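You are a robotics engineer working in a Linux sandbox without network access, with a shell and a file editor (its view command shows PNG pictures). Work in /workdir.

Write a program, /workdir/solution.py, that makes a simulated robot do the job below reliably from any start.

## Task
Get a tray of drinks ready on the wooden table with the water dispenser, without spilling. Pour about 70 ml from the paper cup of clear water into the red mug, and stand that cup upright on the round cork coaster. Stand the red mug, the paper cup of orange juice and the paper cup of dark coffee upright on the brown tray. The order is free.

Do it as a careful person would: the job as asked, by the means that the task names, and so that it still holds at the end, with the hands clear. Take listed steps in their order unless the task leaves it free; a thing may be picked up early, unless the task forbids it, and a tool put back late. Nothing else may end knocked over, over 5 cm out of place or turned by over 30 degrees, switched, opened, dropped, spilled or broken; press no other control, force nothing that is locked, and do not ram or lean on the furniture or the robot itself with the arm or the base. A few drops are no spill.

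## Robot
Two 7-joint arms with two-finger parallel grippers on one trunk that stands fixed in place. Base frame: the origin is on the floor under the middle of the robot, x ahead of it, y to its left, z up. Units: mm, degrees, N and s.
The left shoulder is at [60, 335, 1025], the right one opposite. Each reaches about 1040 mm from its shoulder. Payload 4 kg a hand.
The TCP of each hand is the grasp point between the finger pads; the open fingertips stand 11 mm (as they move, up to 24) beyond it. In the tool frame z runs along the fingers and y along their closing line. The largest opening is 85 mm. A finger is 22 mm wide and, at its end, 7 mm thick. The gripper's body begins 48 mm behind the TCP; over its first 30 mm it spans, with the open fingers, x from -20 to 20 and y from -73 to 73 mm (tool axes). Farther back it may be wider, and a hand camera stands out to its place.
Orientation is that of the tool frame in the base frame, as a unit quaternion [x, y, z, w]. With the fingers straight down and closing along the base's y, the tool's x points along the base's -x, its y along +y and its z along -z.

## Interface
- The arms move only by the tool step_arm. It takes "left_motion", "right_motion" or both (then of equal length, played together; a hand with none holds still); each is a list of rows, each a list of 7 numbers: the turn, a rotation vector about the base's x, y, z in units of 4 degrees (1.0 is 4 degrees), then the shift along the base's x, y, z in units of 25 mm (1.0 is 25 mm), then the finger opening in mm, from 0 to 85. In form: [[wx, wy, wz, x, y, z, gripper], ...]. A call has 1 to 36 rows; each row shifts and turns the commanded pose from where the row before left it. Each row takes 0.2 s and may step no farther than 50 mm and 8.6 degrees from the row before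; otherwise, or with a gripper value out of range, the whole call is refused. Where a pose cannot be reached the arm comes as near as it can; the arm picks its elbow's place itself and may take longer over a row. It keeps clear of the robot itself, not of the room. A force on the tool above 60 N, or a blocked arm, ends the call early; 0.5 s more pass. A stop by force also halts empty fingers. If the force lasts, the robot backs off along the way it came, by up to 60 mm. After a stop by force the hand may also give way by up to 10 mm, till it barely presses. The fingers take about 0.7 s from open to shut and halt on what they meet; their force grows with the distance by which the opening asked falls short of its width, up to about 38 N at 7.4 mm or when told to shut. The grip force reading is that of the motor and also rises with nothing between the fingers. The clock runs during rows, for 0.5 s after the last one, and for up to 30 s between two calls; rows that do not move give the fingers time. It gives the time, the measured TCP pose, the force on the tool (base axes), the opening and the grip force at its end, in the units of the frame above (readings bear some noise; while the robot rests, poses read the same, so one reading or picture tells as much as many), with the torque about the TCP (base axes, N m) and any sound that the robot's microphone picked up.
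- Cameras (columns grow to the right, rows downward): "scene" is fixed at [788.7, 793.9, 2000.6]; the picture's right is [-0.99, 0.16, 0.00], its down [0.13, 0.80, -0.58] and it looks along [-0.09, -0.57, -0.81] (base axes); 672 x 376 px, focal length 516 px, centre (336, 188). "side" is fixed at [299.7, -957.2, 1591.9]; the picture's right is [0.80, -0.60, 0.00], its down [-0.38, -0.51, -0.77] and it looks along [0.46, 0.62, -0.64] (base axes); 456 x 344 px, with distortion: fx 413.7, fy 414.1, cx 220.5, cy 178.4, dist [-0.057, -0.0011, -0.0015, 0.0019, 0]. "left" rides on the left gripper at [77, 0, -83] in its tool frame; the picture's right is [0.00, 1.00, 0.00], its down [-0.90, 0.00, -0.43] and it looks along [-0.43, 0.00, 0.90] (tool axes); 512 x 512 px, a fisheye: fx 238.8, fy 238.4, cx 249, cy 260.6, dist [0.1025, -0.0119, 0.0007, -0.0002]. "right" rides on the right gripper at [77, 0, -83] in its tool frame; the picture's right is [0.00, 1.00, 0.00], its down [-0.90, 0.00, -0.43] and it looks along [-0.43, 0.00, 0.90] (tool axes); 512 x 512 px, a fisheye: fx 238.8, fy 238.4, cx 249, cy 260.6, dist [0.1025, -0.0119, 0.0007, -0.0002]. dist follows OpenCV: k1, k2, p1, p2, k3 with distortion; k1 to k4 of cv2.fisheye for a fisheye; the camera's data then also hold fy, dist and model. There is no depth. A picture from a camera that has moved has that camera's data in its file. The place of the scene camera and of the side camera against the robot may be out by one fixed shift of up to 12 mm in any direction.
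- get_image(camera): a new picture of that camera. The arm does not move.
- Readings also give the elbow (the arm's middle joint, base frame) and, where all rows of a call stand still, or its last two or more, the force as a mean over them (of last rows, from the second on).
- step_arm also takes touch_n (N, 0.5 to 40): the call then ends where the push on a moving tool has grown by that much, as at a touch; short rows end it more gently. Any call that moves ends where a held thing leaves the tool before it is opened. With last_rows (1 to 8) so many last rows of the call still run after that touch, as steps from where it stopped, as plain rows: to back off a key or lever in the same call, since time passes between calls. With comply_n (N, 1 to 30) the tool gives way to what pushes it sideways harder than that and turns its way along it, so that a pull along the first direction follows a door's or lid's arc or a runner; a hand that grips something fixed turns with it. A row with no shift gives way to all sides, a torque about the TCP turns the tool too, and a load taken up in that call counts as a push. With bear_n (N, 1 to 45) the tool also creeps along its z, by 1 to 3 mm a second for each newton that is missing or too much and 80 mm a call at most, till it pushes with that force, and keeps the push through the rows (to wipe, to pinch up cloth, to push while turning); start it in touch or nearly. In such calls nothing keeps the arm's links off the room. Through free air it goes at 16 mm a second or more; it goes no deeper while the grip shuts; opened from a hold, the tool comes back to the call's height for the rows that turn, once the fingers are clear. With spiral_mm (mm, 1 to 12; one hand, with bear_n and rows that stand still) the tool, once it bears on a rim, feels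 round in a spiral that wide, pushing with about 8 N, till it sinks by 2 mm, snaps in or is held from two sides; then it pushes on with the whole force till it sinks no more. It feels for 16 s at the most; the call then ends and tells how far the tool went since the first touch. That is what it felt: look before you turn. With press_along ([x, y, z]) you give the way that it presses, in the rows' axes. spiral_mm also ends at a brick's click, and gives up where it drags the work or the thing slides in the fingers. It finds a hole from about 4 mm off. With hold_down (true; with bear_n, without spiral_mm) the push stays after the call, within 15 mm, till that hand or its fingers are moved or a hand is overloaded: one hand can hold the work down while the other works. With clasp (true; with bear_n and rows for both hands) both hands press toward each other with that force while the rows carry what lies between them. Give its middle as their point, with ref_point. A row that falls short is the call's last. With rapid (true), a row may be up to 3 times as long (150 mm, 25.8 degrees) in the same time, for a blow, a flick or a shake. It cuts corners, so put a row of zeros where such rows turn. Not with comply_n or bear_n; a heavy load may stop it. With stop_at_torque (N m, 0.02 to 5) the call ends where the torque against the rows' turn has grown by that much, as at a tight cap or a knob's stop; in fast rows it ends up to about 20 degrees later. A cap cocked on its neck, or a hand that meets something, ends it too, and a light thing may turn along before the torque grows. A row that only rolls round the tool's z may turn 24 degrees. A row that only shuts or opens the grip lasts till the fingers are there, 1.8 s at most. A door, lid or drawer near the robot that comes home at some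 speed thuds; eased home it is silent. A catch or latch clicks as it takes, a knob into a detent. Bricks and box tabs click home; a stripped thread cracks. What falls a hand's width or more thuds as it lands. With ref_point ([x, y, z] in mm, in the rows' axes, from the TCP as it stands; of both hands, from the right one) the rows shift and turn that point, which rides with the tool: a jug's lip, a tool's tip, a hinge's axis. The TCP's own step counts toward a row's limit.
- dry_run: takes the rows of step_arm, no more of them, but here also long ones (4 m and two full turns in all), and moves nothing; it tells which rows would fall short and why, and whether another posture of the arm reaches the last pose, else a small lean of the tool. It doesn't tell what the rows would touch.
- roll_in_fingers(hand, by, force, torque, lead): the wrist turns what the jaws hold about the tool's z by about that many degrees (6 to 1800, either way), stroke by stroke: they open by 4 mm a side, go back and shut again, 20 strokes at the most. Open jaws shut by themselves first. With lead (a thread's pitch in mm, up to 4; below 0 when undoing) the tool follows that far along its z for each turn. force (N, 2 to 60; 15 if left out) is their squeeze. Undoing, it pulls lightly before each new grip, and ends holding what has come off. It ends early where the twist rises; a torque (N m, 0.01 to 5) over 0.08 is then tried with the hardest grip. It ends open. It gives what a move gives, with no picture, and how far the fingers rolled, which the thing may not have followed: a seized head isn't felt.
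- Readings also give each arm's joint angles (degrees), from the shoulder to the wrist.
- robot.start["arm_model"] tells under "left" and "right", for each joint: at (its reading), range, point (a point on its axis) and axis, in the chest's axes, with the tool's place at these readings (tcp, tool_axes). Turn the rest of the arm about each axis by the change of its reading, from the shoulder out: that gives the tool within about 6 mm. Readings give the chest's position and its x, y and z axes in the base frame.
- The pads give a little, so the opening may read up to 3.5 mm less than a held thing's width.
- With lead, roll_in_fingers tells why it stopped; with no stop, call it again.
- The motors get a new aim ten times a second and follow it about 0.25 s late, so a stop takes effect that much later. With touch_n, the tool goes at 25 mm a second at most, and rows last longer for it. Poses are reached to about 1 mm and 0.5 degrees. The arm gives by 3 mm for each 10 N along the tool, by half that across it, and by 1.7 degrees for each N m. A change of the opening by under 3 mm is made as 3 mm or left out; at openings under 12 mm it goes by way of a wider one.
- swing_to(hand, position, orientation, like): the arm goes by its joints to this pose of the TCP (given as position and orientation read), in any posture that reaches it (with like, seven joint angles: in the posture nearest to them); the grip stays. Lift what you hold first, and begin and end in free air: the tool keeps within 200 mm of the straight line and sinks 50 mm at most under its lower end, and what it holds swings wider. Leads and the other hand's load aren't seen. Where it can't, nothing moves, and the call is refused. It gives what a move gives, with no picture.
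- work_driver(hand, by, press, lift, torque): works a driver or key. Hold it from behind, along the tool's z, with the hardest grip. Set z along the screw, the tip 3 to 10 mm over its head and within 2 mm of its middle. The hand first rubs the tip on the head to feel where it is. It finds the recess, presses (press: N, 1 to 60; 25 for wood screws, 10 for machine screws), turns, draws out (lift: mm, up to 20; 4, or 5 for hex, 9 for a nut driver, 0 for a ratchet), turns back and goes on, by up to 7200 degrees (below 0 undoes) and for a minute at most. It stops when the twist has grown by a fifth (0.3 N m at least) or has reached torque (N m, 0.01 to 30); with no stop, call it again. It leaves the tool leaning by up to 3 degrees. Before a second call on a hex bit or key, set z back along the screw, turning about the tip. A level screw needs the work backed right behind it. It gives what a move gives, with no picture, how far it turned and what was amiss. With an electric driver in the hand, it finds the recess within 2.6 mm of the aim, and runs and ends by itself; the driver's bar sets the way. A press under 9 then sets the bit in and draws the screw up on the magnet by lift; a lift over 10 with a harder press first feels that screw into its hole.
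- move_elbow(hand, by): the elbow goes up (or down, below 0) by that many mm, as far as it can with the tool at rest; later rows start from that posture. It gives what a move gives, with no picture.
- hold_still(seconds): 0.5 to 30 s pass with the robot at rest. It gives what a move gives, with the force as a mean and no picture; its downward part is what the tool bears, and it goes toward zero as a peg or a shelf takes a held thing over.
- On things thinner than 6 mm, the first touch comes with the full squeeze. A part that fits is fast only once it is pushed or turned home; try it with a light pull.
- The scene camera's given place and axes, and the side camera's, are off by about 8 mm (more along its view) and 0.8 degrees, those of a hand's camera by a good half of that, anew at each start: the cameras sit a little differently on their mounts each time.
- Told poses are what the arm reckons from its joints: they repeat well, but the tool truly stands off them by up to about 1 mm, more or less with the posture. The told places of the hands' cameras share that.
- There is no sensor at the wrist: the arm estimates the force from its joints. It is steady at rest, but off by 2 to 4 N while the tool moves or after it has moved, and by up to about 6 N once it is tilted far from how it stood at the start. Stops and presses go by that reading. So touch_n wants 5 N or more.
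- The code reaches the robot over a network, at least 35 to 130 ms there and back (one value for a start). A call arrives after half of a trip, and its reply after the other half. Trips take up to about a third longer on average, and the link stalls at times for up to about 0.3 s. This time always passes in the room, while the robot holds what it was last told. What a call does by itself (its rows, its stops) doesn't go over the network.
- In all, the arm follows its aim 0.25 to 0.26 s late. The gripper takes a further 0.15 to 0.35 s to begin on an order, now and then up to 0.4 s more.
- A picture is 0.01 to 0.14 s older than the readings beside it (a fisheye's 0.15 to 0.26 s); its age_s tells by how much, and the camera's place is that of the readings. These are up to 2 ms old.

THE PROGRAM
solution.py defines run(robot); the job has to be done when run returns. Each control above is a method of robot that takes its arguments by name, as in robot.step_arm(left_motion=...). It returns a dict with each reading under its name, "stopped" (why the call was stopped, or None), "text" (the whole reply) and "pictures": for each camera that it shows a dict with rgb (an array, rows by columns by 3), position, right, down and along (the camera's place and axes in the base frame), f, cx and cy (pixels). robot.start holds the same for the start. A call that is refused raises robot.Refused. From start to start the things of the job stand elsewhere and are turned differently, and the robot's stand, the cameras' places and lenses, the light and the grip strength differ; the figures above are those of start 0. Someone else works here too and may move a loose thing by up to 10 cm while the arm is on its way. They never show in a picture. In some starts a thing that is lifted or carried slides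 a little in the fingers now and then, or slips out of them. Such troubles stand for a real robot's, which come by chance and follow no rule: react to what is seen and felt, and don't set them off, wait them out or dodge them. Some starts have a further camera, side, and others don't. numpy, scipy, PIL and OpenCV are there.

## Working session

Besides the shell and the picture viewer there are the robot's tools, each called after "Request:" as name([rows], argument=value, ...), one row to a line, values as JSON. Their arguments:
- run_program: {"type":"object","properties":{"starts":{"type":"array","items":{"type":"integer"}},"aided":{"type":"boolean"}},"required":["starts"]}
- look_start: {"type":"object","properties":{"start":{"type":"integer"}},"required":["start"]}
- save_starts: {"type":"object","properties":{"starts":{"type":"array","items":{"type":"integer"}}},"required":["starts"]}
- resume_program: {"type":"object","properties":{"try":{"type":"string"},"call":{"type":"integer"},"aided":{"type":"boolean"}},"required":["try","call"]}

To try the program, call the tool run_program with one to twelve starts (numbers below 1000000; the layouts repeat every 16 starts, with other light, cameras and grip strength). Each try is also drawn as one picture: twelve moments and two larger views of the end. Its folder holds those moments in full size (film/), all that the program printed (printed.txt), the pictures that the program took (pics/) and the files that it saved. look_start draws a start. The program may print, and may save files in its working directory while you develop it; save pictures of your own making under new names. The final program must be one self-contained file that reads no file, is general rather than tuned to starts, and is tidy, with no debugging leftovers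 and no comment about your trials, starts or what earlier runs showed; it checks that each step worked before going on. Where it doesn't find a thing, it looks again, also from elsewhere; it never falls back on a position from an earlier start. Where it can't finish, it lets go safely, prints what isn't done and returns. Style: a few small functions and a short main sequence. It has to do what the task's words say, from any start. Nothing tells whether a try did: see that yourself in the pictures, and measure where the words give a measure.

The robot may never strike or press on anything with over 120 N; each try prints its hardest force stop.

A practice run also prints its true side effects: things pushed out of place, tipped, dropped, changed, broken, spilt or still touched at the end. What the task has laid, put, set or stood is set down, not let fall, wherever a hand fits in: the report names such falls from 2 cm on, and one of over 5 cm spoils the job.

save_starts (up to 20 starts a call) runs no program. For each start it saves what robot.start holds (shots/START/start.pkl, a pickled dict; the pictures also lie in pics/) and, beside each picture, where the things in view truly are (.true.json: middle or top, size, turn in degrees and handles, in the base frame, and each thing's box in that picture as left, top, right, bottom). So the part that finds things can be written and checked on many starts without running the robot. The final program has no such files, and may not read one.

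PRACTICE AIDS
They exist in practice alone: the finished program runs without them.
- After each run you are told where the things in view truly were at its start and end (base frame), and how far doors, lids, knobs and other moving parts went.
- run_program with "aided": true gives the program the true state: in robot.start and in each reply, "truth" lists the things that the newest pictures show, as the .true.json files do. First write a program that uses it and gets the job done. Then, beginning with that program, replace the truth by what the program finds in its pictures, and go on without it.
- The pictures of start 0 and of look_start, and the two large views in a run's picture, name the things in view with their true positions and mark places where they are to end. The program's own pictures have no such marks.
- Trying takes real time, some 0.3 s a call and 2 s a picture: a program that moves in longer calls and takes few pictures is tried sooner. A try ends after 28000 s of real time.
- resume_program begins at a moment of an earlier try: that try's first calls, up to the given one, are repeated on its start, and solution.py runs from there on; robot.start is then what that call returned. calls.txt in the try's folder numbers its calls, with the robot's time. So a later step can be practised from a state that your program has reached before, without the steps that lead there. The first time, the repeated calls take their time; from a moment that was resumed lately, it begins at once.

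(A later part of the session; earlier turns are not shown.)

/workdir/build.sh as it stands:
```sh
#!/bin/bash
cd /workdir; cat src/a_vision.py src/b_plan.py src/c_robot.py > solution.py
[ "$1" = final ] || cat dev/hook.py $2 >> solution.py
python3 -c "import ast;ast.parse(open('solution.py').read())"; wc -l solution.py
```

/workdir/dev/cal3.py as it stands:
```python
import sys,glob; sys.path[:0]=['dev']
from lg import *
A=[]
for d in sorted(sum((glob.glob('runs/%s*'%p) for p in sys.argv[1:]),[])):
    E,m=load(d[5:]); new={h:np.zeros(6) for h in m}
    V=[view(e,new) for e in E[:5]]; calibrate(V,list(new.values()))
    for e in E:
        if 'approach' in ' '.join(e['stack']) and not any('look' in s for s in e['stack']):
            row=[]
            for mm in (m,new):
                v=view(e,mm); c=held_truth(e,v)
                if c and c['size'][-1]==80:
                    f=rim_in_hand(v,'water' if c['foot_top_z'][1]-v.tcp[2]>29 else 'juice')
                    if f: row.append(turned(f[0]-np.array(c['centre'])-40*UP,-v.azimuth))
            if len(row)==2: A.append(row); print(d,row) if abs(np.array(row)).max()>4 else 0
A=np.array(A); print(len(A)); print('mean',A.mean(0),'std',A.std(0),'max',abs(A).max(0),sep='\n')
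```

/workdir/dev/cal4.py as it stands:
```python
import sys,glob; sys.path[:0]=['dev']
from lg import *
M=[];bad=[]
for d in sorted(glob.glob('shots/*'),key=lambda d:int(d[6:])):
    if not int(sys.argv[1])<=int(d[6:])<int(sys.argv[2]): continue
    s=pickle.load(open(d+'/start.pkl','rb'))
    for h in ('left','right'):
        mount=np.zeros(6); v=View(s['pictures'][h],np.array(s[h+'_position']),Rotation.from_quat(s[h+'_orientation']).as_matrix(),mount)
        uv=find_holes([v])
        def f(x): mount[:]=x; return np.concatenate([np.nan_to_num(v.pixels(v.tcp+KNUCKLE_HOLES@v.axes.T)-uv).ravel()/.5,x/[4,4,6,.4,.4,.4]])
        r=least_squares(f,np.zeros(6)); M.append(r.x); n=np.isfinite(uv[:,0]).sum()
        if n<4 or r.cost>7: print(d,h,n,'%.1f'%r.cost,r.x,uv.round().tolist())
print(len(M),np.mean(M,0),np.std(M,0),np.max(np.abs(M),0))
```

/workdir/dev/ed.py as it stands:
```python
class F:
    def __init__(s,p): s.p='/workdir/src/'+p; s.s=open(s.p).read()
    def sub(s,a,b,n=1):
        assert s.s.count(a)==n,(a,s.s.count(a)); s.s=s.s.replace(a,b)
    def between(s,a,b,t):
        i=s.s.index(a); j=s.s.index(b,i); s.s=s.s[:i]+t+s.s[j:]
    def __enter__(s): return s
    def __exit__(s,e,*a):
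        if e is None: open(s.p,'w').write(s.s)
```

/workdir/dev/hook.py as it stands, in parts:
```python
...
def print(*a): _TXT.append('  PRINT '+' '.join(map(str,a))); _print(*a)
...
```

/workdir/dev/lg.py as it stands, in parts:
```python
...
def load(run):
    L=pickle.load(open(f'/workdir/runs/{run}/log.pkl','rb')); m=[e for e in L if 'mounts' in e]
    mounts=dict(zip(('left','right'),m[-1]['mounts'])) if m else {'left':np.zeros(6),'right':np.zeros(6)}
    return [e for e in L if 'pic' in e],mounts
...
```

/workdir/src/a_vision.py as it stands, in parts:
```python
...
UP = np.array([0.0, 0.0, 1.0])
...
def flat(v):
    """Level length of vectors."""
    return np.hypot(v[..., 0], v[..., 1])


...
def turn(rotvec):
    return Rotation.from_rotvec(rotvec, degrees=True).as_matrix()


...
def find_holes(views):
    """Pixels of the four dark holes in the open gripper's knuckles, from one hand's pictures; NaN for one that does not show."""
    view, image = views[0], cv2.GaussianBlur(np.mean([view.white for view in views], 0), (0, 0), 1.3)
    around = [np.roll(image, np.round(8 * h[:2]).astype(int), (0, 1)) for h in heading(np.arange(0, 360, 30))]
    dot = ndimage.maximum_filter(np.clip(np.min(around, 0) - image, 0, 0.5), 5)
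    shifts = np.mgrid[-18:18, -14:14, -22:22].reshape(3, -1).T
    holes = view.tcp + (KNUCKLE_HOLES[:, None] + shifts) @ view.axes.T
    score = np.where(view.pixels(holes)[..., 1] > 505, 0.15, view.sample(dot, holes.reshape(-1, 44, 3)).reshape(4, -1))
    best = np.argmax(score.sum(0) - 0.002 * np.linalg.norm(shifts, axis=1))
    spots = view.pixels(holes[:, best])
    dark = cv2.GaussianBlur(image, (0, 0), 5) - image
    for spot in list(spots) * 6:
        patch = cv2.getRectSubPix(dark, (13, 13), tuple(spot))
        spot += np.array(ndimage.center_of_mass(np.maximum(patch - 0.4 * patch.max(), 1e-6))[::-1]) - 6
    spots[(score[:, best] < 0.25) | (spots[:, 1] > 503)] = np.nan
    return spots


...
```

```bash
cd /workdir && python3 - <<'E'
import sys; sys.path.insert(0,'dev')
from ed import F
with F('a_vision.py') as f:
    f.sub("np.clip(np.min(around, 0) - image, 0, 0.5), 5)","np.clip(np.min(around, 0) - image, 0, 1), 5)")
    f.sub("> 505, 0.15, view","> 505, 0.3, view")
    f.sub("spots[(score[:, best] < 0.25)","spots[(score[:, best] < 0.5)")
    f.sub("score.sum(0) - 0.002 *","score.sum(0) - 0.004 *")
E
python3 dev/cal4.py 0 600 & python3 dev/cal3.py 028 029 030 033 040; wait; ./build.sh dev
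```

```text
shots/409 right 2 3.0 [-0.2  1.  13.1 -0.4  0.1  0.1] [[98.0, 483.0], [nan, nan], [386.0, 485.0], [nan, nan]]
shots/536 right 3 1.7 [ 0.3  2.2  9.4  0.2  0.  -0.1] [[101.0, 465.0], [115.0, 499.0], [374.0, 471.0], [nan, nan]]
shots/545 right 3 2.2 [-3.5 -1.4  9.8  0.3 -0.   0.1] [[114.0, 467.0], [nan, nan], [399.0, 465.0], [384.0, 501.0]]
152 [ 0.5 -0.  -0.8 -0.   0.  -0. ] [3.5 2.7 5.2 0.3 0.  0.1] [ 9.5  7.4 13.1  0.8  0.1  0.3]
runs/040_start402 [array([-1.4, -1.6,  5.8]), array([-1. , -0.8,  5.5])]
runs/040_start409 [array([-9.5, -0.2, -4.6]), array([-0.6, -0. ,  0.1])]
runs/040_start409 [array([-9.4,  0.3, -5. ]), array([-1. ,  0.6,  0.6])]
runs/040_start409 [array([-8.8,  0.4, -5.6]), array([-0.7,  0.7,  0.3])]
101
mean
[[-0.3 -0.3 -1.4]
 [ 0.1 -0.1 -1.3]]
std
[[1.8 1.  1.4]
 [0.6 0.9 1.2]]
max
[[9.5 3.1 5.8]
 [1.7 2.7 5.5]]
1340 solution.py
```

Request:
run_program(starts=[401,403,404,405,406,408,411,412,413], aided=true)

```text
start 401: the program ran to its end; ended at 446 s after 286 calls; force stops 0; side effects: none; picture: runs/044_start401/film.png
truly, at the start (base frame, mm): paper cup middle [757.0, 93.0, 790.0], turned -167.0 degrees; mug middle [602.0, 2.0, 797.0], turned -24.0 degrees; coaster top [594.0, 133.0, 756.0], turned 7.0 degrees; tray top [670.0, -320.0, 754.0], turned -90.0 degrees; paper cup middle [713.0, 276.0, 790.0], turned -5.0 degrees; paper cup middle [908.0, 175.0, 790.0], turned 52.0 degrees; coaster middle [594.0, 133.0, 753.0], turned 7.0 degrees
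truly, at the end (base frame, mm): paper cup middle [589.0, 138.0, 796.0], turned 163.0 degrees; mug middle [653.0, -322.0, 801.0], turned -4.0 degrees; coaster top [594.0, 133.0, 756.0], turned 7.0 degrees; tray top [670.0, -320.0, 754.0], turned -90.0 degrees; paper cup middle [708.0, -402.0, 794.0], turned -55.0 degrees; paper cup middle [708.0, -241.0, 794.0], turned 22.0 degrees
truly, parts that move: hot tap lever turns from 0 (shut) to 13 (open) degrees: -0 at the start, -0 to -0 on the way, -0 at the end; cold tap lever turns from 0 (shut) to 13 (open) degrees: -0 at the start, -0 to -0 on the way, -0 at the end; dispenser power switch turns from -12 (shut) to 12 (open) degrees: -12 at the start, -12 to -12 on the way, -12 at the end; dispenser heat switch turns from -12 (shut) to 12 (open) degrees: -12 at the start, -12 to -12 on the way, -12 at the end
Poured 68 ml of 70 ml.

start 403: the program ran to its end; ended at 426 s after 271 calls; force stops 0; side effects: none; picture: runs/044_start403/film.png
truly, at the start (base frame, mm): paper cup middle [795.0, 164.0, 790.0], turned -27.0 degrees; mug middle [663.0, -146.0, 797.0], turned 61.0 degrees; coaster top [668.0, 163.0, 756.0], turned -155.0 degrees; tray top [717.0, -424.0, 754.0], turned 78.0 degrees; paper cup middle [846.0, 395.0, 790.0], turned 29.0 degrees; paper cup middle [965.0, 259.0, 790.0], turned -6.0 degrees
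truly, at the end (base frame, mm): paper cup middle [664.0, 160.0, 796.0], turned -16.0 degrees; mug middle [738.0, -496.0, 801.0], turned 82.0 degrees; coaster top [668.0, 163.0, 756.0], turned -155.0 degrees; tray top [717.0, -424.0, 754.0], turned 78.0 degrees; paper cup middle [681.0, -418.0, 794.0], turned -11.0 degrees; paper cup middle [770.0, -352.0, 794.0], turned -36.0 degrees
truly, parts that move: dispenser power switch turns from -12 (shut) to 12 (open) degrees: -12 at the start, -12 to -12 on the way, -12 at the end; dispenser heat switch turns from -12 (shut) to 12 (open) degrees: -12 at the start, -12 to -12 on the way, -12 at the end; cold tap lever turns from 0 (shut) to 13 (open) degrees: -0 at the start, -0 to -0 on the way, -0 at the end; hot tap lever turns from 0 (shut) to 13 (open) degrees: -0 at the start, -0 to -0 on the way, -0 at the end
Poured 73 ml of 70 ml.

start 404: the program ran to its end; ended at 441 s after 274 calls; force stops 0; side effects: none; picture: runs/044_start404/film.png
truly, at the start (base frame, mm): paper cup middle [874.0, 125.0, 790.0], turned -24.0 degrees; mug middle [653.0, 78.0, 797.0], turned 161.0 degrees; coaster top [835.0, 284.0, 756.0], turned -153.0 degrees; tray top [720.0, -270.0, 754.0], turned -90.0 degrees; paper cup middle [698.0, 324.0, 790.0], turned -19.0 degrees; paper cup middle [989.0, 209.0, 790.0], turned -88.0 degrees
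truly, at the end (base frame, mm): paper cup middle [836.0, 284.0, 796.0], turned -9.0 degrees; mug middle [670.0, -261.0, 801.0], turned 150.0 degrees; coaster top [836.0, 284.0, 756.0], turned -152.0 degrees; tray top [720.0, -270.0, 754.0], turned -90.0 degrees; paper cup middle [758.0, -192.0, 794.0], turned -58.0 degrees; paper cup middle [751.0, -348.0, 794.0], turned -141.0 degrees
truly, parts that move: hot tap lever turns from 0 (shut) to 13 (open) degrees: -0 at the start, -0 to -0 on the way, -0 at the end; cold tap lever turns from 0 (shut) to 13 (open) degrees: -0 at the start, -0 to -0 on the way, -0 at the end; dispenser power switch turns from -12 (shut) to 12 (open) degrees: -12 at the start, -12 to -12 on the way, -12 at the end; dispenser heat switch turns from -12 (shut) to 12 (open) degrees: -12 at the start, -12 to -12 on the way, -12 at the end
Poured 68 ml of 70 ml.

start 405: the program ran to its end; ended at 420 s after 277 calls; force stops 0; side effects: none; picture: runs/044_start405/film.png
truly, at the start (base frame, mm): paper cup middle [865.0, 33.0, 790.0], turned 14.0 degrees; mug middle [705.0, -112.0, 797.0], turned 175.0 degrees; coaster top [692.0, 21.0, 756.0], turned -41.0 degrees; tray top [720.0, -370.0, 754.0], turned -90.0 degrees; paper cup middle [789.0, 231.0, 790.0], turned -149.0 degrees; paper cup middle [938.0, 194.0, 790.0], turned -123.0 degrees; serving tray middle [720.0, -370.0, 761.0], turned -90.0 degrees
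truly, at the end (base frame, mm): paper cup middle [689.0, 20.0, 796.0], turned 4.0 degrees; mug middle [670.0, -361.0, 801.0], turned 145.0 degrees; coaster top [692.0, 21.0, 756.0], turned -41.0 degrees; tray top [720.0, -370.0, 754.0], turned -90.0 degrees; paper cup middle [748.0, -453.0, 794.0], turned 162.0 degrees; paper cup middle [758.0, -287.0, 794.0], turned -153.0 degrees
truly, parts that move: cold tap lever turns from 0 (shut) to 13 (open) degrees: -0 at the start, -0 to -0 on the way, -0 at the end; dispenser power switch turns from -12 (shut) to 12 (open) degrees: -12 at the start, -12 to -12 on the way, -12 at the end; dispenser heat switch turns from -12 (shut) to 12 (open) degrees: -12 at the start, -12 to -12 on the way, -12 at the end; hot tap lever turns from 0 (shut) to 13 (open) degrees: -0 at the start, -0 to -0 on the way, -0 at the end
Poured 70 ml of 70 ml.

start 406: the program ran to its end; ended at 556 s after 372 calls; force stops 0; side effects: none; picture: runs/044_start406/film.png
truly, at the start (base frame, mm): paper cup middle [779.0, 168.0, 790.0], turned -13.0 degrees; mug middle [973.0, 45.0, 797.0], turned 75.0 degrees; coaster top [660.0, -25.0, 756.0], turned 90.0 degrees; tray top [669.0, -496.0, 754.0], turned 61.0 degrees; paper cup middle [733.0, 287.0, 790.0], turned 98.0 degrees; paper cup middle [964.0, 238.0, 790.0], turned -149.0 degrees
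truly, at the end (base frame, mm): paper cup middle [660.0, -28.0, 796.0], turned -34.0 degrees; mug middle [653.0, -488.0, 801.0], turned -29.0 degrees; coaster top [660.0, -25.0, 756.0], turned 90.0 degrees; tray top [669.0, -496.0, 754.0], turned 61.0 degrees; paper cup middle [737.0, -441.0, 794.0], turned 67.0 degrees; paper cup middle [664.0, -586.0, 794.0], turned 141.0 degrees
truly, parts that move: dispenser power switch turns from -12 (shut) to 12 (open) degrees: -12 at the start, -12 to -12 on the way, -12 at the end; cold tap lever turns from 0 (shut) to 13 (open) degrees: -0 at the start, -0 to -0 on the way, -0 at the end; dispenser heat switch turns from -12 (shut) to 12 (open) degrees: -12 at the start, -12 to -12 on the way, -12 at the end; hot tap lever turns from 0 (shut) to 13 (open) degrees: -0 at the start, -0 to -0 on the way, -0 at the end
Poured 68 ml of 70 ml.

start 408: the program ran to its end; ended at 421 s after 270 calls; force stops 0; side effects: none; picture: runs/044_start408/film.png
truly, at the start (base frame, mm): paper cup middle [795.0, 82.0, 790.0], turned 153.0 degrees; mug middle [661.0, -110.0, 797.0], turned 173.0 degrees; coaster top [596.0, 15.0, 756.0], turned -88.0 degrees; tray top [611.0, -493.0, 754.0], turned 46.0 degrees; paper cup middle [649.0, 294.0, 790.0], turned 20.0 degrees; paper cup middle [907.0, 143.0, 790.0], turned 49.0 degrees
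truly, at the end (base frame, mm): paper cup middle [596.0, 15.0, 796.0], turned 153.0 degrees; mug middle [562.0, -583.0, 801.0], turned -166.0 degrees; coaster top [596.0, 15.0, 756.0], turned -88.0 degrees; tray top [611.0, -493.0, 754.0], turned 46.0 degrees; paper cup middle [694.0, -458.0, 794.0], turned -39.0 degrees; paper cup middle [583.0, -471.0, 794.0], turned 9.0 degrees
truly, parts that move: dispenser power switch turns from -12 (shut) to 12 (open) degrees: -12 at the start, -12 to -12 on the way, -12 at the end; cold tap lever turns from 0 (shut) to 13 (open) degrees: -0 at the start, -0 to -0 on the way, -0 at the end; dispenser heat switch turns from -12 (shut) to 12 (open) degrees: -12 at the start, -12 to -12 on the way, -12 at the end; hot tap lever turns from 0 (shut) to 13 (open) degrees: -0 at the start, -0 to -0 on the way, -0 at the end
Poured 69 ml of 70 ml.

start 411: the program ran to its end; ended at 419 s after 271 calls; force stops 0; side effects: none; picture: runs/044_start411/film.png
truly, at the start (base frame, mm): paper cup middle [791.0, 142.0, 790.0], turned -131.0 degrees; mug middle [780.0, 2.0, 797.0], turned -90.0 degrees; coaster top [658.0, 47.0, 756.0], turned -143.0 degrees; tray top [690.0, -329.0, 754.0], turned -84.0 degrees; paper cup middle [741.0, 384.0, 790.0], turned 112.0 degrees; paper cup middle [929.0, 201.0, 790.0], turned 39.0 degrees
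truly, at the end (base frame, mm): paper cup middle [662.0, 46.0, 796.0], turned -139.0 degrees; mug middle [735.0, -425.0, 801.0], turned -84.0 degrees; coaster top [658.0, 46.0, 756.0], turned -143.0 degrees; tray top [690.0, -329.0, 754.0], turned -84.0 degrees; paper cup middle [718.0, -249.0, 794.0], turned 72.0 degrees; paper cup middle [657.0, -333.0, 794.0], turned 33.0 degrees
truly, parts that move: hot tap lever turns from 0 (shut) to 13 (open) degrees: -0 at the start, -0 to -0 on the way, -0 at the end; cold tap lever turns from 0 (shut) to 13 (open) degrees: -0 at the start, -0 to -0 on the way, -0 at the end; dispenser power switch turns from -12 (shut) to 12 (open) degrees: -12 at the start, -12 to -12 on the way, -12 at the end; dispenser heat switch turns from -12 (shut) to 12 (open) degrees: -12 at the start, -12 to -12 on the way, -12 at the end
Poured 74 ml of 70 ml.

start 412: the program ran to its end; ended at 602 s after 405 calls; force stops 0; side effects: none; picture: runs/044_start412/film.png
truly, at the start (base frame, mm): paper cup middle [867.0, 54.0, 790.0], turned -94.0 degrees; mug middle [994.0, 41.0, 797.0], turned -86.0 degrees; coaster top [718.0, 96.0, 756.0], turned -177.0 degrees; tray top [709.0, -463.0, 754.0], turned 36.0 degrees; paper cup middle [797.0, 324.0, 790.0], turned -102.0 degrees; paper cup middle [972.0, 219.0, 790.0], turned 145.0 degrees; coaster middle [718.0, 96.0, 753.0], turned -177.0 degrees
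truly, at the end (base frame, mm): paper cup middle [719.0, 96.0, 796.0], turned -95.0 degrees; mug middle [682.0, -539.0, 801.0], turned -3.0 degrees; coaster top [718.0, 96.0, 756.0], turned -177.0 degrees; tray top [709.0, -463.0, 754.0], turned 36.0 degrees; paper cup middle [798.0, -446.0, 794.0], turned -154.0 degrees; paper cup middle [690.0, -440.0, 794.0], turned 104.0 degrees
truly, parts that move: dispenser power switch turns from -12 (shut) to 12 (open) degrees: -12 at the start, -12 to -12 on the way, -12 at the end; cold tap lever turns from 0 (shut) to 13 (open) degrees: -0 at the start, -0 to -0 on the way, -0 at the end; dispenser heat switch turns from -12 (shut) to 12 (open) degrees: -12 at the start, -12 to -12 on the way, -12 at the end; hot tap lever turns from 0 (shut) to 13 (open) degrees: -0 at the start, -0 to -0 on the way, -0 at the end
Poured 72 ml of 70 ml.

start 413: the program ran to its end; ended at 518 s after 334 calls; force stops 0; side effects: none; picture: runs/044_start413/film.png
truly, at the start (base frame, mm): paper cup middle [879.0, 20.0, 790.0], turned 8.0 degrees; mug middle [659.0, -54.0, 797.0], turned -39.0 degrees; coaster top [692.0, 130.0, 756.0], turned 28.0 degrees; tray top [679.0, -521.0, 754.0], turned -12.0 degrees; paper cup middle [847.0, 157.0, 790.0], turned 158.0 degrees; paper cup middle [955.0, 201.0, 790.0], turned -125.0 degrees
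truly, at the end (base frame, mm): paper cup middle [694.0, 130.0, 796.0], turned 10.0 degrees; mug middle [603.0, -552.0, 801.0], turned -49.0 degrees; coaster top [692.0, 130.0, 756.0], turned 28.0 degrees; tray top [679.0, -521.0, 754.0], turned -12.0 degrees; paper cup middle [753.0, -574.0, 794.0], turned 118.0 degrees; paper cup middle [681.0, -485.0, 794.0], turned -173.0 degrees
truly, parts that move: cold tap lever turns from 0 (shut) to 13 (open) degrees: -0 at the start, -0 to -0 on the way, -0 at the end; dispenser power switch turns from -12 (shut) to 12 (open) degrees: -12 at the start, -12 to -12 on the way, -12 at the end; dispenser heat switch turns from -12 (shut) to 12 (open) degrees: -12 at the start, -12 to -12 on the way, -12 at the end; hot tap lever turns from 0 (shut) to 13 (open) degrees: -0 at the start, -0 to -0 on the way, -0 at the end
Poured 69 ml of 70 ml.
```

```bash
cd /workdir; python3 dev/bypitch.py 044 | head -1; python3 dev/ml.py 044 | cut -c1-150; cat > dev/fin.py <<'E'
"""true margins at the end, from the last truths in the log: mug body / cups on tray axes"""
import sys,glob; sys.path[:0]=['dev']
from lg import *
for d in sorted(sum((glob.glob('runs/%s*'%p) for p in sys.argv[1:]),[])):
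    E,m=load(d[5:]); T=None
    for e in E[-6:]:
        t=[x for x in e['truth'] if x['name']=='tray']
        if t and sum(x['name'] in('mug','paper cup') for x in e['truth'])>=3: T=e['truth'],t[0]
    if not T: print(d,'?'); continue
    tr=T[1]; c=np.array(tr.get('top') or tr.get('centre')); out=[]
    for x in T[0]:
        if x['name'] in('mug','paper cup') and 'centre' in x and flat(np.array(x['centre'])-c)<160:
            p=(np.array(x['centre'])-c)@turn(tr['yaw']*UP); out.append('%s(%d,%d)t%d'%(x['name'][0],p[0],p[1],x['tilt']))
    print(d[5:8],d[14:],*out,end=' | ')
E
python3 dev/fin.py 040 044; grep -c "heard" runs/044*/log.txt runs/040*/log.txt | grep -v ":0"
```

```text
water 30 401(2,1|1.8|s0) 403(-1,0|1.7|s0) 404(2,0|1.8|s1) 405(0,0|1.8|s0) 406(0,0|1.6|s0) 408(0,0|2.5|s0) 411(4,-2|1.7|s0) 412(0,0|1.7|s0) 412(0,1|1.6|s0) 413(0,0|1.9|s0)
044_start401 72(1.00) 70(1.00) 71(1.00) | Poured 68 ml of 70 ml.
044_start403  | Poured 73 ml of 70 ml.
044_start404 66(1.00) 66(1.00) 59(1.00) | Poured 68 ml of 70 ml.
044_start405 75(1.00) 74(0.99) 70(1.00) | Poured 70 ml of 70 ml.
044_start406 65(1.00) 66(0.99) 61(1.00) | Poured 68 ml of 70 ml.
044_start408  | Poured 69 ml of 70 ml.
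044_start411 78(0.99) 79(1.00) 77(1.00) | Poured 74 ml of 70 ml.
044_start412 20(0.19) 41(0.14) 69(1.00) 69(1.00) 67(1.00) 70(1.00) 71(0.99) 66(0.99) | Poured 72 ml of 70 ml.
044_start413 71(1.00) 70(1.00) 69(1.00) | Poured 69 ml of 70 ml.
040 334 m(7,-51)t0 p(86,27)t0 p(-75,29)t0 | 040 402 m(-92,-27)t0 p(2,34)t0 p(84,-37)t0 | 040 407 m(-95,-44)t0 p(78,-36)t0 p(-7,38)t0 | 040 409 m(-66,46)t0 p(79,32)t0 p(2,-34)t0 | 040 410 m(-78,20)t0 p(82,33)t0 p(0,-35)t0 | 040 415 m(-64,35)t0 p(77,32)t0 p(-2,-40)t0 | 044 401 m(1,-17)t0 p(82,37)t0 p(-78,38)t0 | 044 403 m(-66,-35)t0 p(-1,36)t0 p(81,-36)t0 | 044 404 m(-9,-50)t0 p(-77,38)t0 p(78,30)t0 | 044 405 m(-9,-50)t0 p(83,27)t0 p(-82,38)t0 | 044 406 m(0,17)t0 p(81,-32)t0 p(-81,-39)t0 | 044 408 m(-98,-27)t0 p(82,-35)t0 p(-3,35)t0 | 044 411 m(100,34)t0 p(-76,36)t0 p(0,-33)t0 | 044 412 m(-66,-45)t0 p(81,-38)t0 p(-1,29)t0 | 044 413 m(-67,-46)t0 p(83,-36)t0 p(-5,35)t0 | 
```

View /workdir/runs/044_start403/film.png

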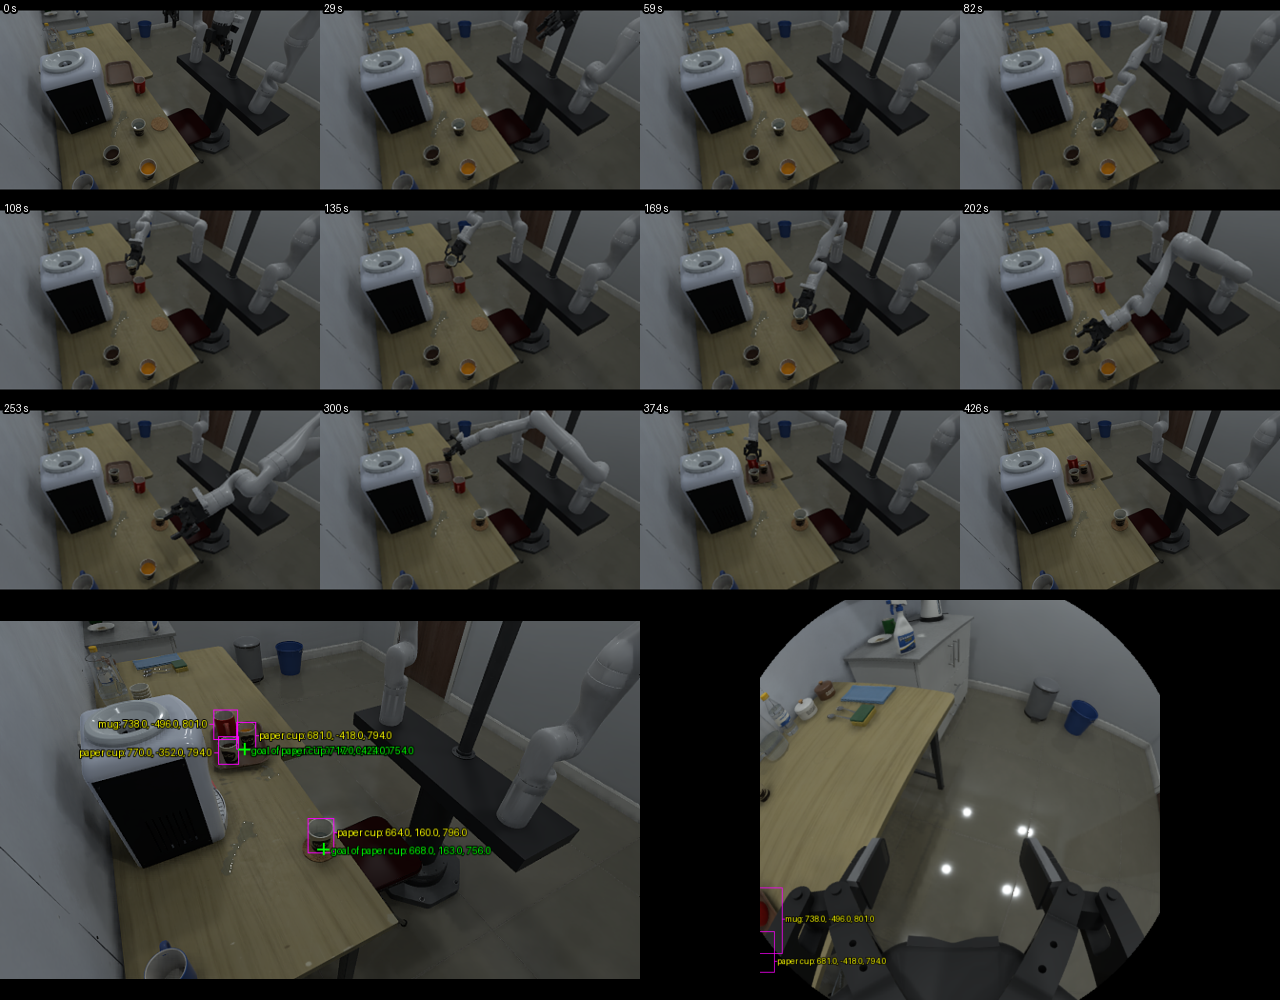

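```bash
cd /workdir && cat dev/ml.py; ls runs/044_start403 runs/044_start403/pics | head -20
```

```text
"""water in the mug, from a run's saved pics (no log needed): ml.py RUNPREFIX [v]"""
import sys,json; sys.path[:0]=['dev']
from cone import *
def pics(run):
    mounts={'left':np.zeros(6),'right':np.zeros(6)}; out=[]
    for f in sorted(glob.glob(run+'/pics/*.png')):
        n,h=os.path.basename(f)[:-4].split('_')
        if h not in mounts or int(n)==0: continue
        p=json.load(open(f[:-4]+'.json')); p['rgb']=cv2.imread(f)[:,:,::-1]
        C=np.column_stack([p['right'],p['down'],p['along']]); a=np.array([-0.43,0,0.90]); a/=np.linalg.norm(a)
        T=np.column_stack([[0,1,0],np.cross(a,[0,1,0]),a]); R=Rotation.from_matrix(C@T.T).as_matrix()
        v=View(p,np.array(p['position'])-R@[77,0,-83],R,mounts[h]); v.n=int(n); out.append(v)
    calibrate(out[:5],list(mounts.values())); return out
def level(v):
    c=v.tcp+turned(GRASPS['mug'],v.azimuth)
    if abs(v.axes[2,1])>.02 or abs(c[2]-847)>5: return
    f=rim_in_hand(v,'mug')
    if not f or name_rim(v,f[0],MUG_R)!='mug' or abs(f[0][2]-847)>8 or f[1]<.96: return
    rim=f[0]
    inside=lambda p: flat(v.eye+(p-v.eye)*(rim[2]-v.eye[2])/(p[...,2:]-v.eye[2])-rim)<32
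    img=cv2.GaussianBlur(v.colour[...,2]-v.colour[...,1],(0,0),.7); hs=np.arange(50,84,.5); ring=heading(np.arange(0,360,4))
    pts=lambda dr: rim+(34.5+dr)*ring-hs[:,None,None]*UP
    sc=(np.clip(v.sample(img,pts(-1))-v.sample(img,pts(1)),-.03,.1)*inside(pts(0))).mean(1); h=hs[sc.argmax()]
    r=circle(v,img,rim-h*UP,34.5,1,v.axes[:,1],inside,(2.5,1.5,1.5),0.005)
    if not r: return
    D=v.eye[2]-rim[2]; h=(D+h)*34.5/r[1]-D
    a=bearing(rim-v.eye)+np.linspace(-180,180,240); im=v.sample(v.picture['rgb'],rim+34.5*heading(a)[None]-np.arange(50,95,.25)[:,None,None]*UP)
    im=(255*(im/255)**.7*1.3).clip(0,255).astype(np.uint8)[:,:,::-1].copy(); im[int((h-50)*4)%180,::12]=(0,255,255); im[int((68.8-50)*4),6::12]=(0,0,255)
    return h,r[2],im
if __name__=='__main__':
    tiles=[]
    for run in sorted(sum((glob.glob('runs/%s*'%p) for p in sys.argv[1:]),[])):
        V=pics(run); L=[l for l in map(level,V) if l]
        print(run[5:],' '.join('%.0f(%.2f)'%(3.739*(87.5-h),s) for h,s,_ in L),'|',open(run+'/printed.txt').read().strip().replace('\n',' / ')[-200:])
        if L: cv2.putText(L[-1][2],run[5:],(3,12),0,.4,(0,255,255)); tiles.append(L[-1][2])
    tiles+=[tiles[0]*0]*(-len(tiles)%5); cv2.imwrite('dev/v.png',np.vstack([np.hstack(tiles[i:i+5]) for i in range(0,len(tiles),5)]))
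runs/044_start403:
calls.txt
film
film.png
log.pkl
log.txt
pics
printed.txt
solution.py

runs/044_start403/pics:
000_left.json
000_left.png
000_right.json
000_right.png
000_scene.json
000_scene.png
000_side.json
000_side.png
009_left.json
```

```bash
cd /workdir && sed -i "s/if not f or name_rim(v,f\[0\],MUG_R)!='mug' or abs/if not f or abs/" dev/ml.py && sed -i "s/L=\[l for l in map(level,V) if l\]/L=[l for l in map(level,V[-22:]) if l and l[1]>.8]/" dev/ml.py && python3 dev/ml.py 044_start403 044_start408 044_start406 | cut -c1-150; ./build.sh final; grep -n "#" solution.py | grep -v "\-\-\-\-"; grep -n "open(\|truth\|print(" solution.py; python3 -m pyflakes solution.py 2>&1 | head; md5sum solution.py
```

```text
044_start403 73(0.97) 73(1.00) 75(0.94) | Poured 73 ml of 70 ml.
044_start406 65(1.00) 66(0.99) 61(1.00) | Poured 68 ml of 70 ml.
044_start408 74(1.00) 74(1.00) 72(0.97) | Poured 69 ml of 70 ml.
1287 solution.py
400:# A grasp tells where a held vessel's rim is: ahead of the TCP, to its left and above it.
401:# The water is held near its centre of mass, where it does not turn in the fingers when it is tilted.
1234:        print("Setback:", setback)
1274:    print(f"Poured {scene.poured_ml:.0f} ml of {WANTED_ML:.0f} ml.")
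1277:            print(f"Not done: the {name} does not stand ready on the {'coaster' if name == 'water' else 'tray'}.")
1286:        print("Stopped:", setback)
python3.13: No module named pyflakes
4dabefcb8d029c9d901dd85030cc5f96  solution.pygrep: warning: stray \ before -
grep: warning: stray \ before -
grep: warning: stray \ before -
```

Request:
run_program(starts=[1000,1001,1002,1003,1004,1005,1006,1007,1008,1009], aided=false)

```text
start 1000: the program ran to its end; ended at 487 s after 318 calls; force stops 0; side effects: none; picture: runs/045_start1000/film.png
truly, at the start (base frame, mm): paper cup middle [795.0, 82.0, 790.0], turned 153.0 degrees; mug middle [661.0, -110.0, 797.0], turned 173.0 degrees; coaster top [596.0, 15.0, 756.0], turned -88.0 degrees; tray top [611.0, -493.0, 754.0], turned 46.0 degrees; paper cup middle [649.0, 294.0, 790.0], turned 20.0 degrees; paper cup middle [907.0, 143.0, 790.0], turned 49.0 degrees
truly, at the end (base frame, mm): paper cup middle [595.0, 17.0, 796.0], turned 151.0 degrees; mug middle [565.0, -580.0, 801.0], turned -166.0 degrees; coaster top [596.0, 15.0, 756.0], turned -88.0 degrees; tray top [611.0, -493.0, 754.0], turned 46.0 degrees; paper cup middle [692.0, -459.0, 794.0], turned -39.0 degrees; paper cup middle [583.0, -468.0, 794.0], turned 6.0 degrees
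truly, parts that move: dispenser power switch turns from -12 (shut) to 12 (open) degrees: -12 at the start, -12 to -12 on the way, -12 at the end; cold tap lever turns from 0 (shut) to 13 (open) degrees: -0 at the start, -0 to -0 on the way, -0 at the end; dispenser heat switch turns from -12 (shut) to 12 (open) degrees: -12 at the start, -12 to -12 on the way, -12 at the end; hot tap lever turns from 0 (shut) to 13 (open) degrees: -0 at the start, -0 to -0 on the way, -0 at the end
Setback: the water cannot be lifted with this grip
Poured 67 ml of 70 ml.

start 1001: the program ran to its end; ended at 461 s after 283 calls; force stops 0; side effects: none; picture: runs/045_start1001/film.png
truly, at the start (base frame, mm): paper cup middle [805.0, 66.0, 790.0], turned 95.0 degrees; mug middle [601.0, -61.0, 797.0], turned 62.0 degrees; coaster top [648.0, 143.0, 756.0], turned 37.0 degrees; tray top [678.0, -522.0, 754.0], turned -57.0 degrees; paper cup middle [673.0, 320.0, 790.0], turned 64.0 degrees; paper cup middle [859.0, 162.0, 790.0], turned 3.0 degrees; coaster middle [648.0, 143.0, 753.0], turned 37.0 degrees
truly, at the end (base frame, mm): paper cup middle [648.0, 143.0, 796.0], turned 125.0 degrees; mug middle [682.0, -436.0, 801.0], turned -17.0 degrees; coaster top [648.0, 143.0, 756.0], turned 37.0 degrees; tray top [678.0, -522.0, 754.0], turned -57.0 degrees; paper cup middle [753.0, -576.0, 794.0], turned -5.0 degrees; paper cup middle [652.0, -542.0, 794.0], turned -39.0 degrees
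truly, parts that move: dispenser power switch turns from -12 (shut) to 12 (open) degrees: -12 at the start, -12 to -12 on the way, -12 at the end; cold tap lever turns from 0 (shut) to 13 (open) degrees: -0 at the start, -0 to -0 on the way, -0 at the end; dispenser heat switch turns from -12 (shut) to 12 (open) degrees: -12 at the start, -12 to -12 on the way, -12 at the end; hot tap lever turns from 0 (shut) to 13 (open) degrees: -0 at the start, -0 to -0 on the way, -0 at the end
Poured 69 ml of 70 ml.

start 1002: the program ran to its end; ended at 476 s after 314 calls; force stops 0; side effects: none; picture: runs/045_start1002/film.png
truly, at the start (base frame, mm): paper cup middle [783.0, 83.0, 790.0], turned -59.0 degrees; mug middle [732.0, -224.0, 797.0], turned -86.0 degrees; coaster top [653.0, -16.0, 756.0], turned 162.0 degrees; tray top [817.0, -563.0, 754.0], turned -20.0 degrees; paper cup middle [663.0, 290.0, 790.0], turned 136.0 degrees; paper cup middle [947.0, 182.0, 790.0], turned 122.0 degrees
truly, at the end (base frame, mm): paper cup middle [653.0, -18.0, 796.0], turned -60.0 degrees; mug middle [771.0, -505.0, 801.0], turned -16.0 degrees; coaster top [653.0, -16.0, 756.0], turned 162.0 degrees; tray top [817.0, -563.0, 754.0], turned -20.0 degrees; paper cup middle [907.0, -557.0, 794.0], turned 76.0 degrees; paper cup middle [805.0, -597.0, 794.0], turned 54.0 degrees
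truly, parts that move: cold tap lever turns from 0 (shut) to 13 (open) degrees: -0 at the start, -0 to -0 on the way, -0 at the end; dispenser power switch turns from -12 (shut) to 12 (open) degrees: -12 at the start, -12 to -12 on the way, -12 at the end; dispenser heat switch turns from -12 (shut) to 12 (open) degrees: -12 at the start, -12 to -12 on the way, -12 at the end; hot tap lever turns from 0 (shut) to 13 (open) degrees: -0 at the start, -0 to -0 on the way, -0 at the end
Poured 68 ml of 70 ml.

start 1003: the program ran to its end; ended at 423 s after 270 calls; force stops 0; side effects: none; picture: runs/045_start1003/film.png
truly, at the start (base frame, mm): paper cup middle [791.0, 142.0, 790.0], turned -131.0 degrees; mug middle [780.0, 2.0, 797.0], turned -90.0 degrees; coaster top [658.0, 47.0, 756.0], turned -143.0 degrees; tray top [690.0, -329.0, 754.0], turned -84.0 degrees; paper cup middle [741.0, 384.0, 790.0], turned 112.0 degrees; paper cup middle [929.0, 201.0, 790.0], turned 39.0 degrees
truly, at the end (base frame, mm): paper cup middle [659.0, 48.0, 796.0], turned -140.0 degrees; mug middle [735.0, -425.0, 801.0], turned -90.0 degrees; coaster top [658.0, 47.0, 756.0], turned -143.0 degrees; tray top [690.0, -329.0, 754.0], turned -84.0 degrees; paper cup middle [719.0, -246.0, 794.0], turned 72.0 degrees; paper cup middle [655.0, -332.0, 794.0], turned 30.0 degrees
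truly, parts that move: hot tap lever turns from 0 (shut) to 13 (open) degrees: -0 at the start, -0 to -0 on the way, -0 at the end; cold tap lever turns from 0 (shut) to 13 (open) degrees: -0 at the start, -0 to -0 on the way, -0 at the end; dispenser power switch turns from -12 (shut) to 12 (open) degrees: -12 at the start, -12 to -12 on the way, -12 at the end; dispenser heat switch turns from -12 (shut) to 12 (open) degrees: -12 at the start, -12 to -12 on the way, -12 at the end
Poured 68 ml of 70 ml.

start 1004: the program ran to its end; ended at 626 s after 416 calls; force stops 0; side effects: none; picture: runs/045_start1004/film.png
truly, at the start (base frame, mm): paper cup middle [867.0, 54.0, 790.0], turned -94.0 degrees; mug middle [994.0, 41.0, 797.0], turned -86.0 degrees; coaster top [718.0, 96.0, 756.0], turned -177.0 degrees; tray top [709.0, -463.0, 754.0], turned 36.0 degrees; paper cup middle [797.0, 324.0, 790.0], turned -102.0 degrees; paper cup middle [972.0, 219.0, 790.0], turned 145.0 degrees
truly, at the end (base frame, mm): paper cup middle [718.0, 97.0, 796.0], turned -97.0 degrees; mug middle [686.0, -541.0, 801.0], turned -11.0 degrees; coaster top [718.0, 96.0, 756.0], turned -177.0 degrees; tray top [709.0, -463.0, 754.0], turned 36.0 degrees; paper cup middle [793.0, -444.0, 794.0], turned -154.0 degrees; paper cup middle [687.0, -437.0, 794.0], turned 99.0 degrees
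truly, parts that move: dispenser power switch turns from -12 (shut) to 12 (open) degrees: -12 at the start, -12 to -12 on the way, -12 at the end; cold tap lever turns from 0 (shut) to 13 (open) degrees: -0 at the start, -0 to -0 on the way, -0 at the end; dispenser heat switch turns from -12 (shut) to 12 (open) degrees: -12 at the start, -12 to -12 on the way, -12 at the end; hot tap lever turns from 0 (shut) to 13 (open) degrees: -0 at the start, -0 to -0 on the way, -0 at the end
Poured 70 ml of 70 ml.

start 1005: the program ran to its end; ended at 527 s after 327 calls; force stops 0; side effects: none; picture: runs/045_start1005/film.png
truly, at the start (base frame, mm): paper cup middle [879.0, 20.0, 790.0], turned 8.0 degrees; mug middle [659.0, -54.0, 797.0], turned -39.0 degrees; coaster top [692.0, 130.0, 756.0], turned 28.0 degrees; tray top [679.0, -521.0, 754.0], turned -12.0 degrees; paper cup middle [847.0, 157.0, 790.0], turned 158.0 degrees; paper cup middle [955.0, 201.0, 790.0], turned -125.0 degrees; coaster middle [692.0, 130.0, 753.0], turned 28.0 degrees
truly, at the end (base frame, mm): paper cup middle [693.0, 129.0, 796.0], turned 9.0 degrees; mug middle [603.0, -552.0, 801.0], turned -49.0 degrees; coaster top [692.0, 130.0, 756.0], turned 28.0 degrees; tray top [679.0, -521.0, 754.0], turned -12.0 degrees; paper cup middle [754.0, -574.0, 794.0], turned 119.0 degrees; paper cup middle [682.0, -487.0, 794.0], turned -174.0 degrees
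truly, parts that move: cold tap lever turns from 0 (shut) to 13 (open) degrees: -0 at the start, -0 to -0 on the way, -0 at the end; dispenser power switch turns from -12 (shut) to 12 (open) degrees: -12 at the start, -12 to -12 on the way, -12 at the end; dispenser heat switch turns from -12 (shut) to 12 (open) degrees: -12 at the start, -12 to -12 on the way, -12 at the end; hot tap lever turns from 0 (shut) to 13 (open) degrees: -0 at the start, -0 to -0 on the way, -0 at the end
Poured 70 ml of 70 ml.

start 1006: the program ran to its end; ended at 590 s after 394 calls; force stops 0; side effects: none; picture: runs/045_start1006/film.png
truly, at the start (base frame, mm): paper cup middle [776.0, 57.0, 790.0], turned 43.0 degrees; mug middle [597.0, 1.0, 797.0], turned -116.0 degrees; coaster top [623.0, 199.0, 756.0], turned 137.0 degrees; tray top [664.0, -535.0, 754.0], turned -141.0 degrees; paper cup middle [813.0, 365.0, 790.0], turned 64.0 degrees; paper cup middle [944.0, 193.0, 790.0], turned 98.0 degrees; cold tap lever middle [843.0, -229.0, 913.0], turned to -0.0 degrees (shut 0.0, open 13.0); hot tap lever middle [843.0, -135.0, 913.0], turned to -0.0 degrees (shut 0.0, open 13.0)
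truly, at the end (base frame, mm): paper cup middle [616.0, 194.0, 796.0], turned 91.0 degrees; mug middle [628.0, -502.0, 801.0], turned 155.0 degrees; coaster top [623.0, 199.0, 756.0], turned 137.0 degrees; tray top [664.0, -535.0, 754.0], turned -141.0 degrees; paper cup middle [618.0, -612.0, 794.0], turned -17.0 degrees; paper cup middle [745.0, -510.0, 794.0], turned 46.0 degrees
truly, parts that move: cold tap lever turns from 0 (shut) to 13 (open) degrees: -0 at the start, -0 to -0 on the way, -0 at the end; hot tap lever turns from 0 (shut) to 13 (open) degrees: -0 at the start, -0 to -0 on the way, -0 at the end; dispenser power switch turns from -12 (shut) to 12 (open) degrees: -12 at the start, -12 to -12 on the way, -12 at the end; dispenser heat switch turns from -12 (shut) to 12 (open) degrees: -12 at the start, -12 to -12 on the way, -12 at the end
Poured 72 ml of 70 ml.

start 1007: the program ran to its end; ended at 530 s after 337 calls; force stops 0; side effects: none; picture: runs/045_start1007/film.png
truly, at the start (base frame, mm): paper cup middle [524.0, -423.0, 790.0], turned -12.0 degrees; mug middle [466.0, -592.0, 797.0], turned -86.0 degrees; coaster top [362.0, -288.0, 756.0], turned 125.0 degrees; tray top [389.0, -973.0, 754.0], turned -107.0 degrees; paper cup middle [712.0, -146.0, 790.0], turned 180.0 degrees; paper cup middle [700.0, -367.0, 790.0], turned 96.0 degrees; hot tap lever middle [593.0, -635.0, 913.0], turned to -0.0 degrees (shut 0.0, open 13.0); cold tap lever middle [593.0, -729.0, 913.0], turned to -0.0 degrees (shut 0.0, open 13.0); coaster middle [362.0, -288.0, 753.0], turned 125.0 degrees; water dispenser middle [706.0, -682.0, 933.0], turned -90.0 degrees; drip grille middle [597.0, -682.0, 776.0],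 turned -90.0 degrees
truly, at the end (base frame, mm): paper cup middle [364.0, -287.0, 796.0], turned -12.0 degrees; mug middle [442.0, -923.0, 801.0], turned -106.0 degrees; coaster top [362.0, -288.0, 756.0], turned 125.0 degrees; tray top [389.0, -973.0, 754.0], turned -107.0 degrees; paper cup middle [397.0, -1058.0, 794.0], turned 100.0 degrees; paper cup middle [354.0, -961.0, 794.0], turned 45.0 degrees; serving tray middle [389.0, -973.0, 761.0], turned -107.0 degrees; cold tap lever middle [593.0, -729.0, 913.0], turned to -0.0 degrees (shut 0.0, open 13.0); dispenser power switch middle [677.0, -825.0, 990.0], turned to -12.0 degrees (shut -12.0, open 12.0); hot tap lever middle [593.0, -635.0, 913.0], turned to -0.0 degrees (shut 0.0, open 13.0)
truly, parts that move: hot tap lever turns from 0 (shut) to 13 (open) degrees: -0 at the start, -0 to -0 on the way, -0 at the end; cold tap lever turns from 0 (shut) to 13 (open) degrees: -0 at the start, -0 to -0 on the way, -0 at the end; dispenser power switch turns from -12 (shut) to 12 (open) degrees: -12 at the start, -12 to -12 on the way, -12 at the end; dispenser heat switch turns from -12 (shut) to 12 (open) degrees: -12 at the start, -12 to -12 on the way, -12 at the end; upper desk drawer slides from 0 (shut) to 270 (open) mm: 0 at the start, 0 to 0 on the way, 0 at the end
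Poured 67 ml of 70 ml.

start 1008: the program ran to its end; ended at 492 s after 322 calls; force stops 0; side effects: spilled 69 ml or g; something was spilt; picture: runs/045_start1008/film.png
truly, at the start (base frame, mm): paper cup middle [908.0, 17.0, 790.0], turned -60.0 degrees; mug middle [780.0, -55.0, 797.0], turned 4.0 degrees; coaster top [729.0, 84.0, 756.0], turned -154.0 degrees; tray top [844.0, -590.0, 754.0], turned -29.0 degrees; paper cup middle [691.0, 304.0, 790.0], turned -19.0 degrees; paper cup middle [932.0, 214.0, 790.0], turned 147.0 degrees
truly, at the end (base frame, mm): paper cup middle [719.0, 89.0, 796.0], turned -49.0 degrees; mug middle [782.0, -536.0, 801.0], turned -107.0 degrees; coaster top [730.0, 84.0, 756.0], turned -154.0 degrees; tray top [844.0, -590.0, 754.0], turned -29.0 degrees; paper cup middle [933.0, -600.0, 794.0], turned -96.0 degrees; paper cup middle [829.0, -618.0, 794.0], turned 83.0 degrees
truly, parts that move: cold tap lever turns from 0 (shut) to 13 (open) degrees: -0 at the start, -0 to -0 on the way, -0 at the end; dispenser power switch turns from -12 (shut) to 12 (open) degrees: -12 at the start, -12 to -12 on the way, -12 at the end; dispenser heat switch turns from -12 (shut) to 12 (open) degrees: -12 at the start, -12 to -12 on the way, -12 at the end; hot tap lever turns from 0 (shut) to 13 (open) degrees: -0 at the start, -0 to -0 on the way, -0 at the end
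Poured 70 ml of 70 ml.

start 1009: the program ran to its end; ended at 454 s after 274 calls; force stops 0; side effects: none; picture: runs/045_start1009/film.png
truly, at the start (base frame, mm): paper cup middle [757.0, 93.0, 790.0], turned -167.0 degrees; mug middle [602.0, 2.0, 797.0], turned -24.0 degrees; coaster top [594.0, 133.0, 756.0], turned 7.0 degrees; tray top [670.0, -320.0, 754.0], turned -90.0 degrees; paper cup middle [713.0, 276.0, 790.0], turned -5.0 degrees; paper cup middle [908.0, 175.0, 790.0], turned 52.0 degrees; coaster middle [594.0, 133.0, 753.0], turned 7.0 degrees
truly, at the end (base frame, mm): paper cup middle [596.0, 135.0, 796.0], turned 163.0 degrees; mug middle [651.0, -321.0, 801.0], turned -4.0 degrees; coaster top [594.0, 133.0, 756.0], turned 7.0 degrees; tray top [670.0, -320.0, 754.0], turned -90.0 degrees; paper cup middle [705.0, -400.0, 794.0], turned -49.0 degrees; paper cup middle [705.0, -239.0, 794.0], turned 22.0 degrees
truly, parts that move: hot tap lever turns from 0 (shut) to 13 (open) degrees: -0 at the start, -0 to -0 on the way, -0 at the end; cold tap lever turns from 0 (shut) to 13 (open) degrees: -0 at the start, -0 to -0 on the way, -0 at the end; dispenser power switch turns from -12 (shut) to 12 (open) degrees: -12 at the start, -12 to -12 on the way, -12 at the end; dispenser heat switch turns from -12 (shut) to 12 (open) degrees: -12 at the start, -12 to -12 on the way, -12 at the end
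Poured 65 ml of 70 ml.
```

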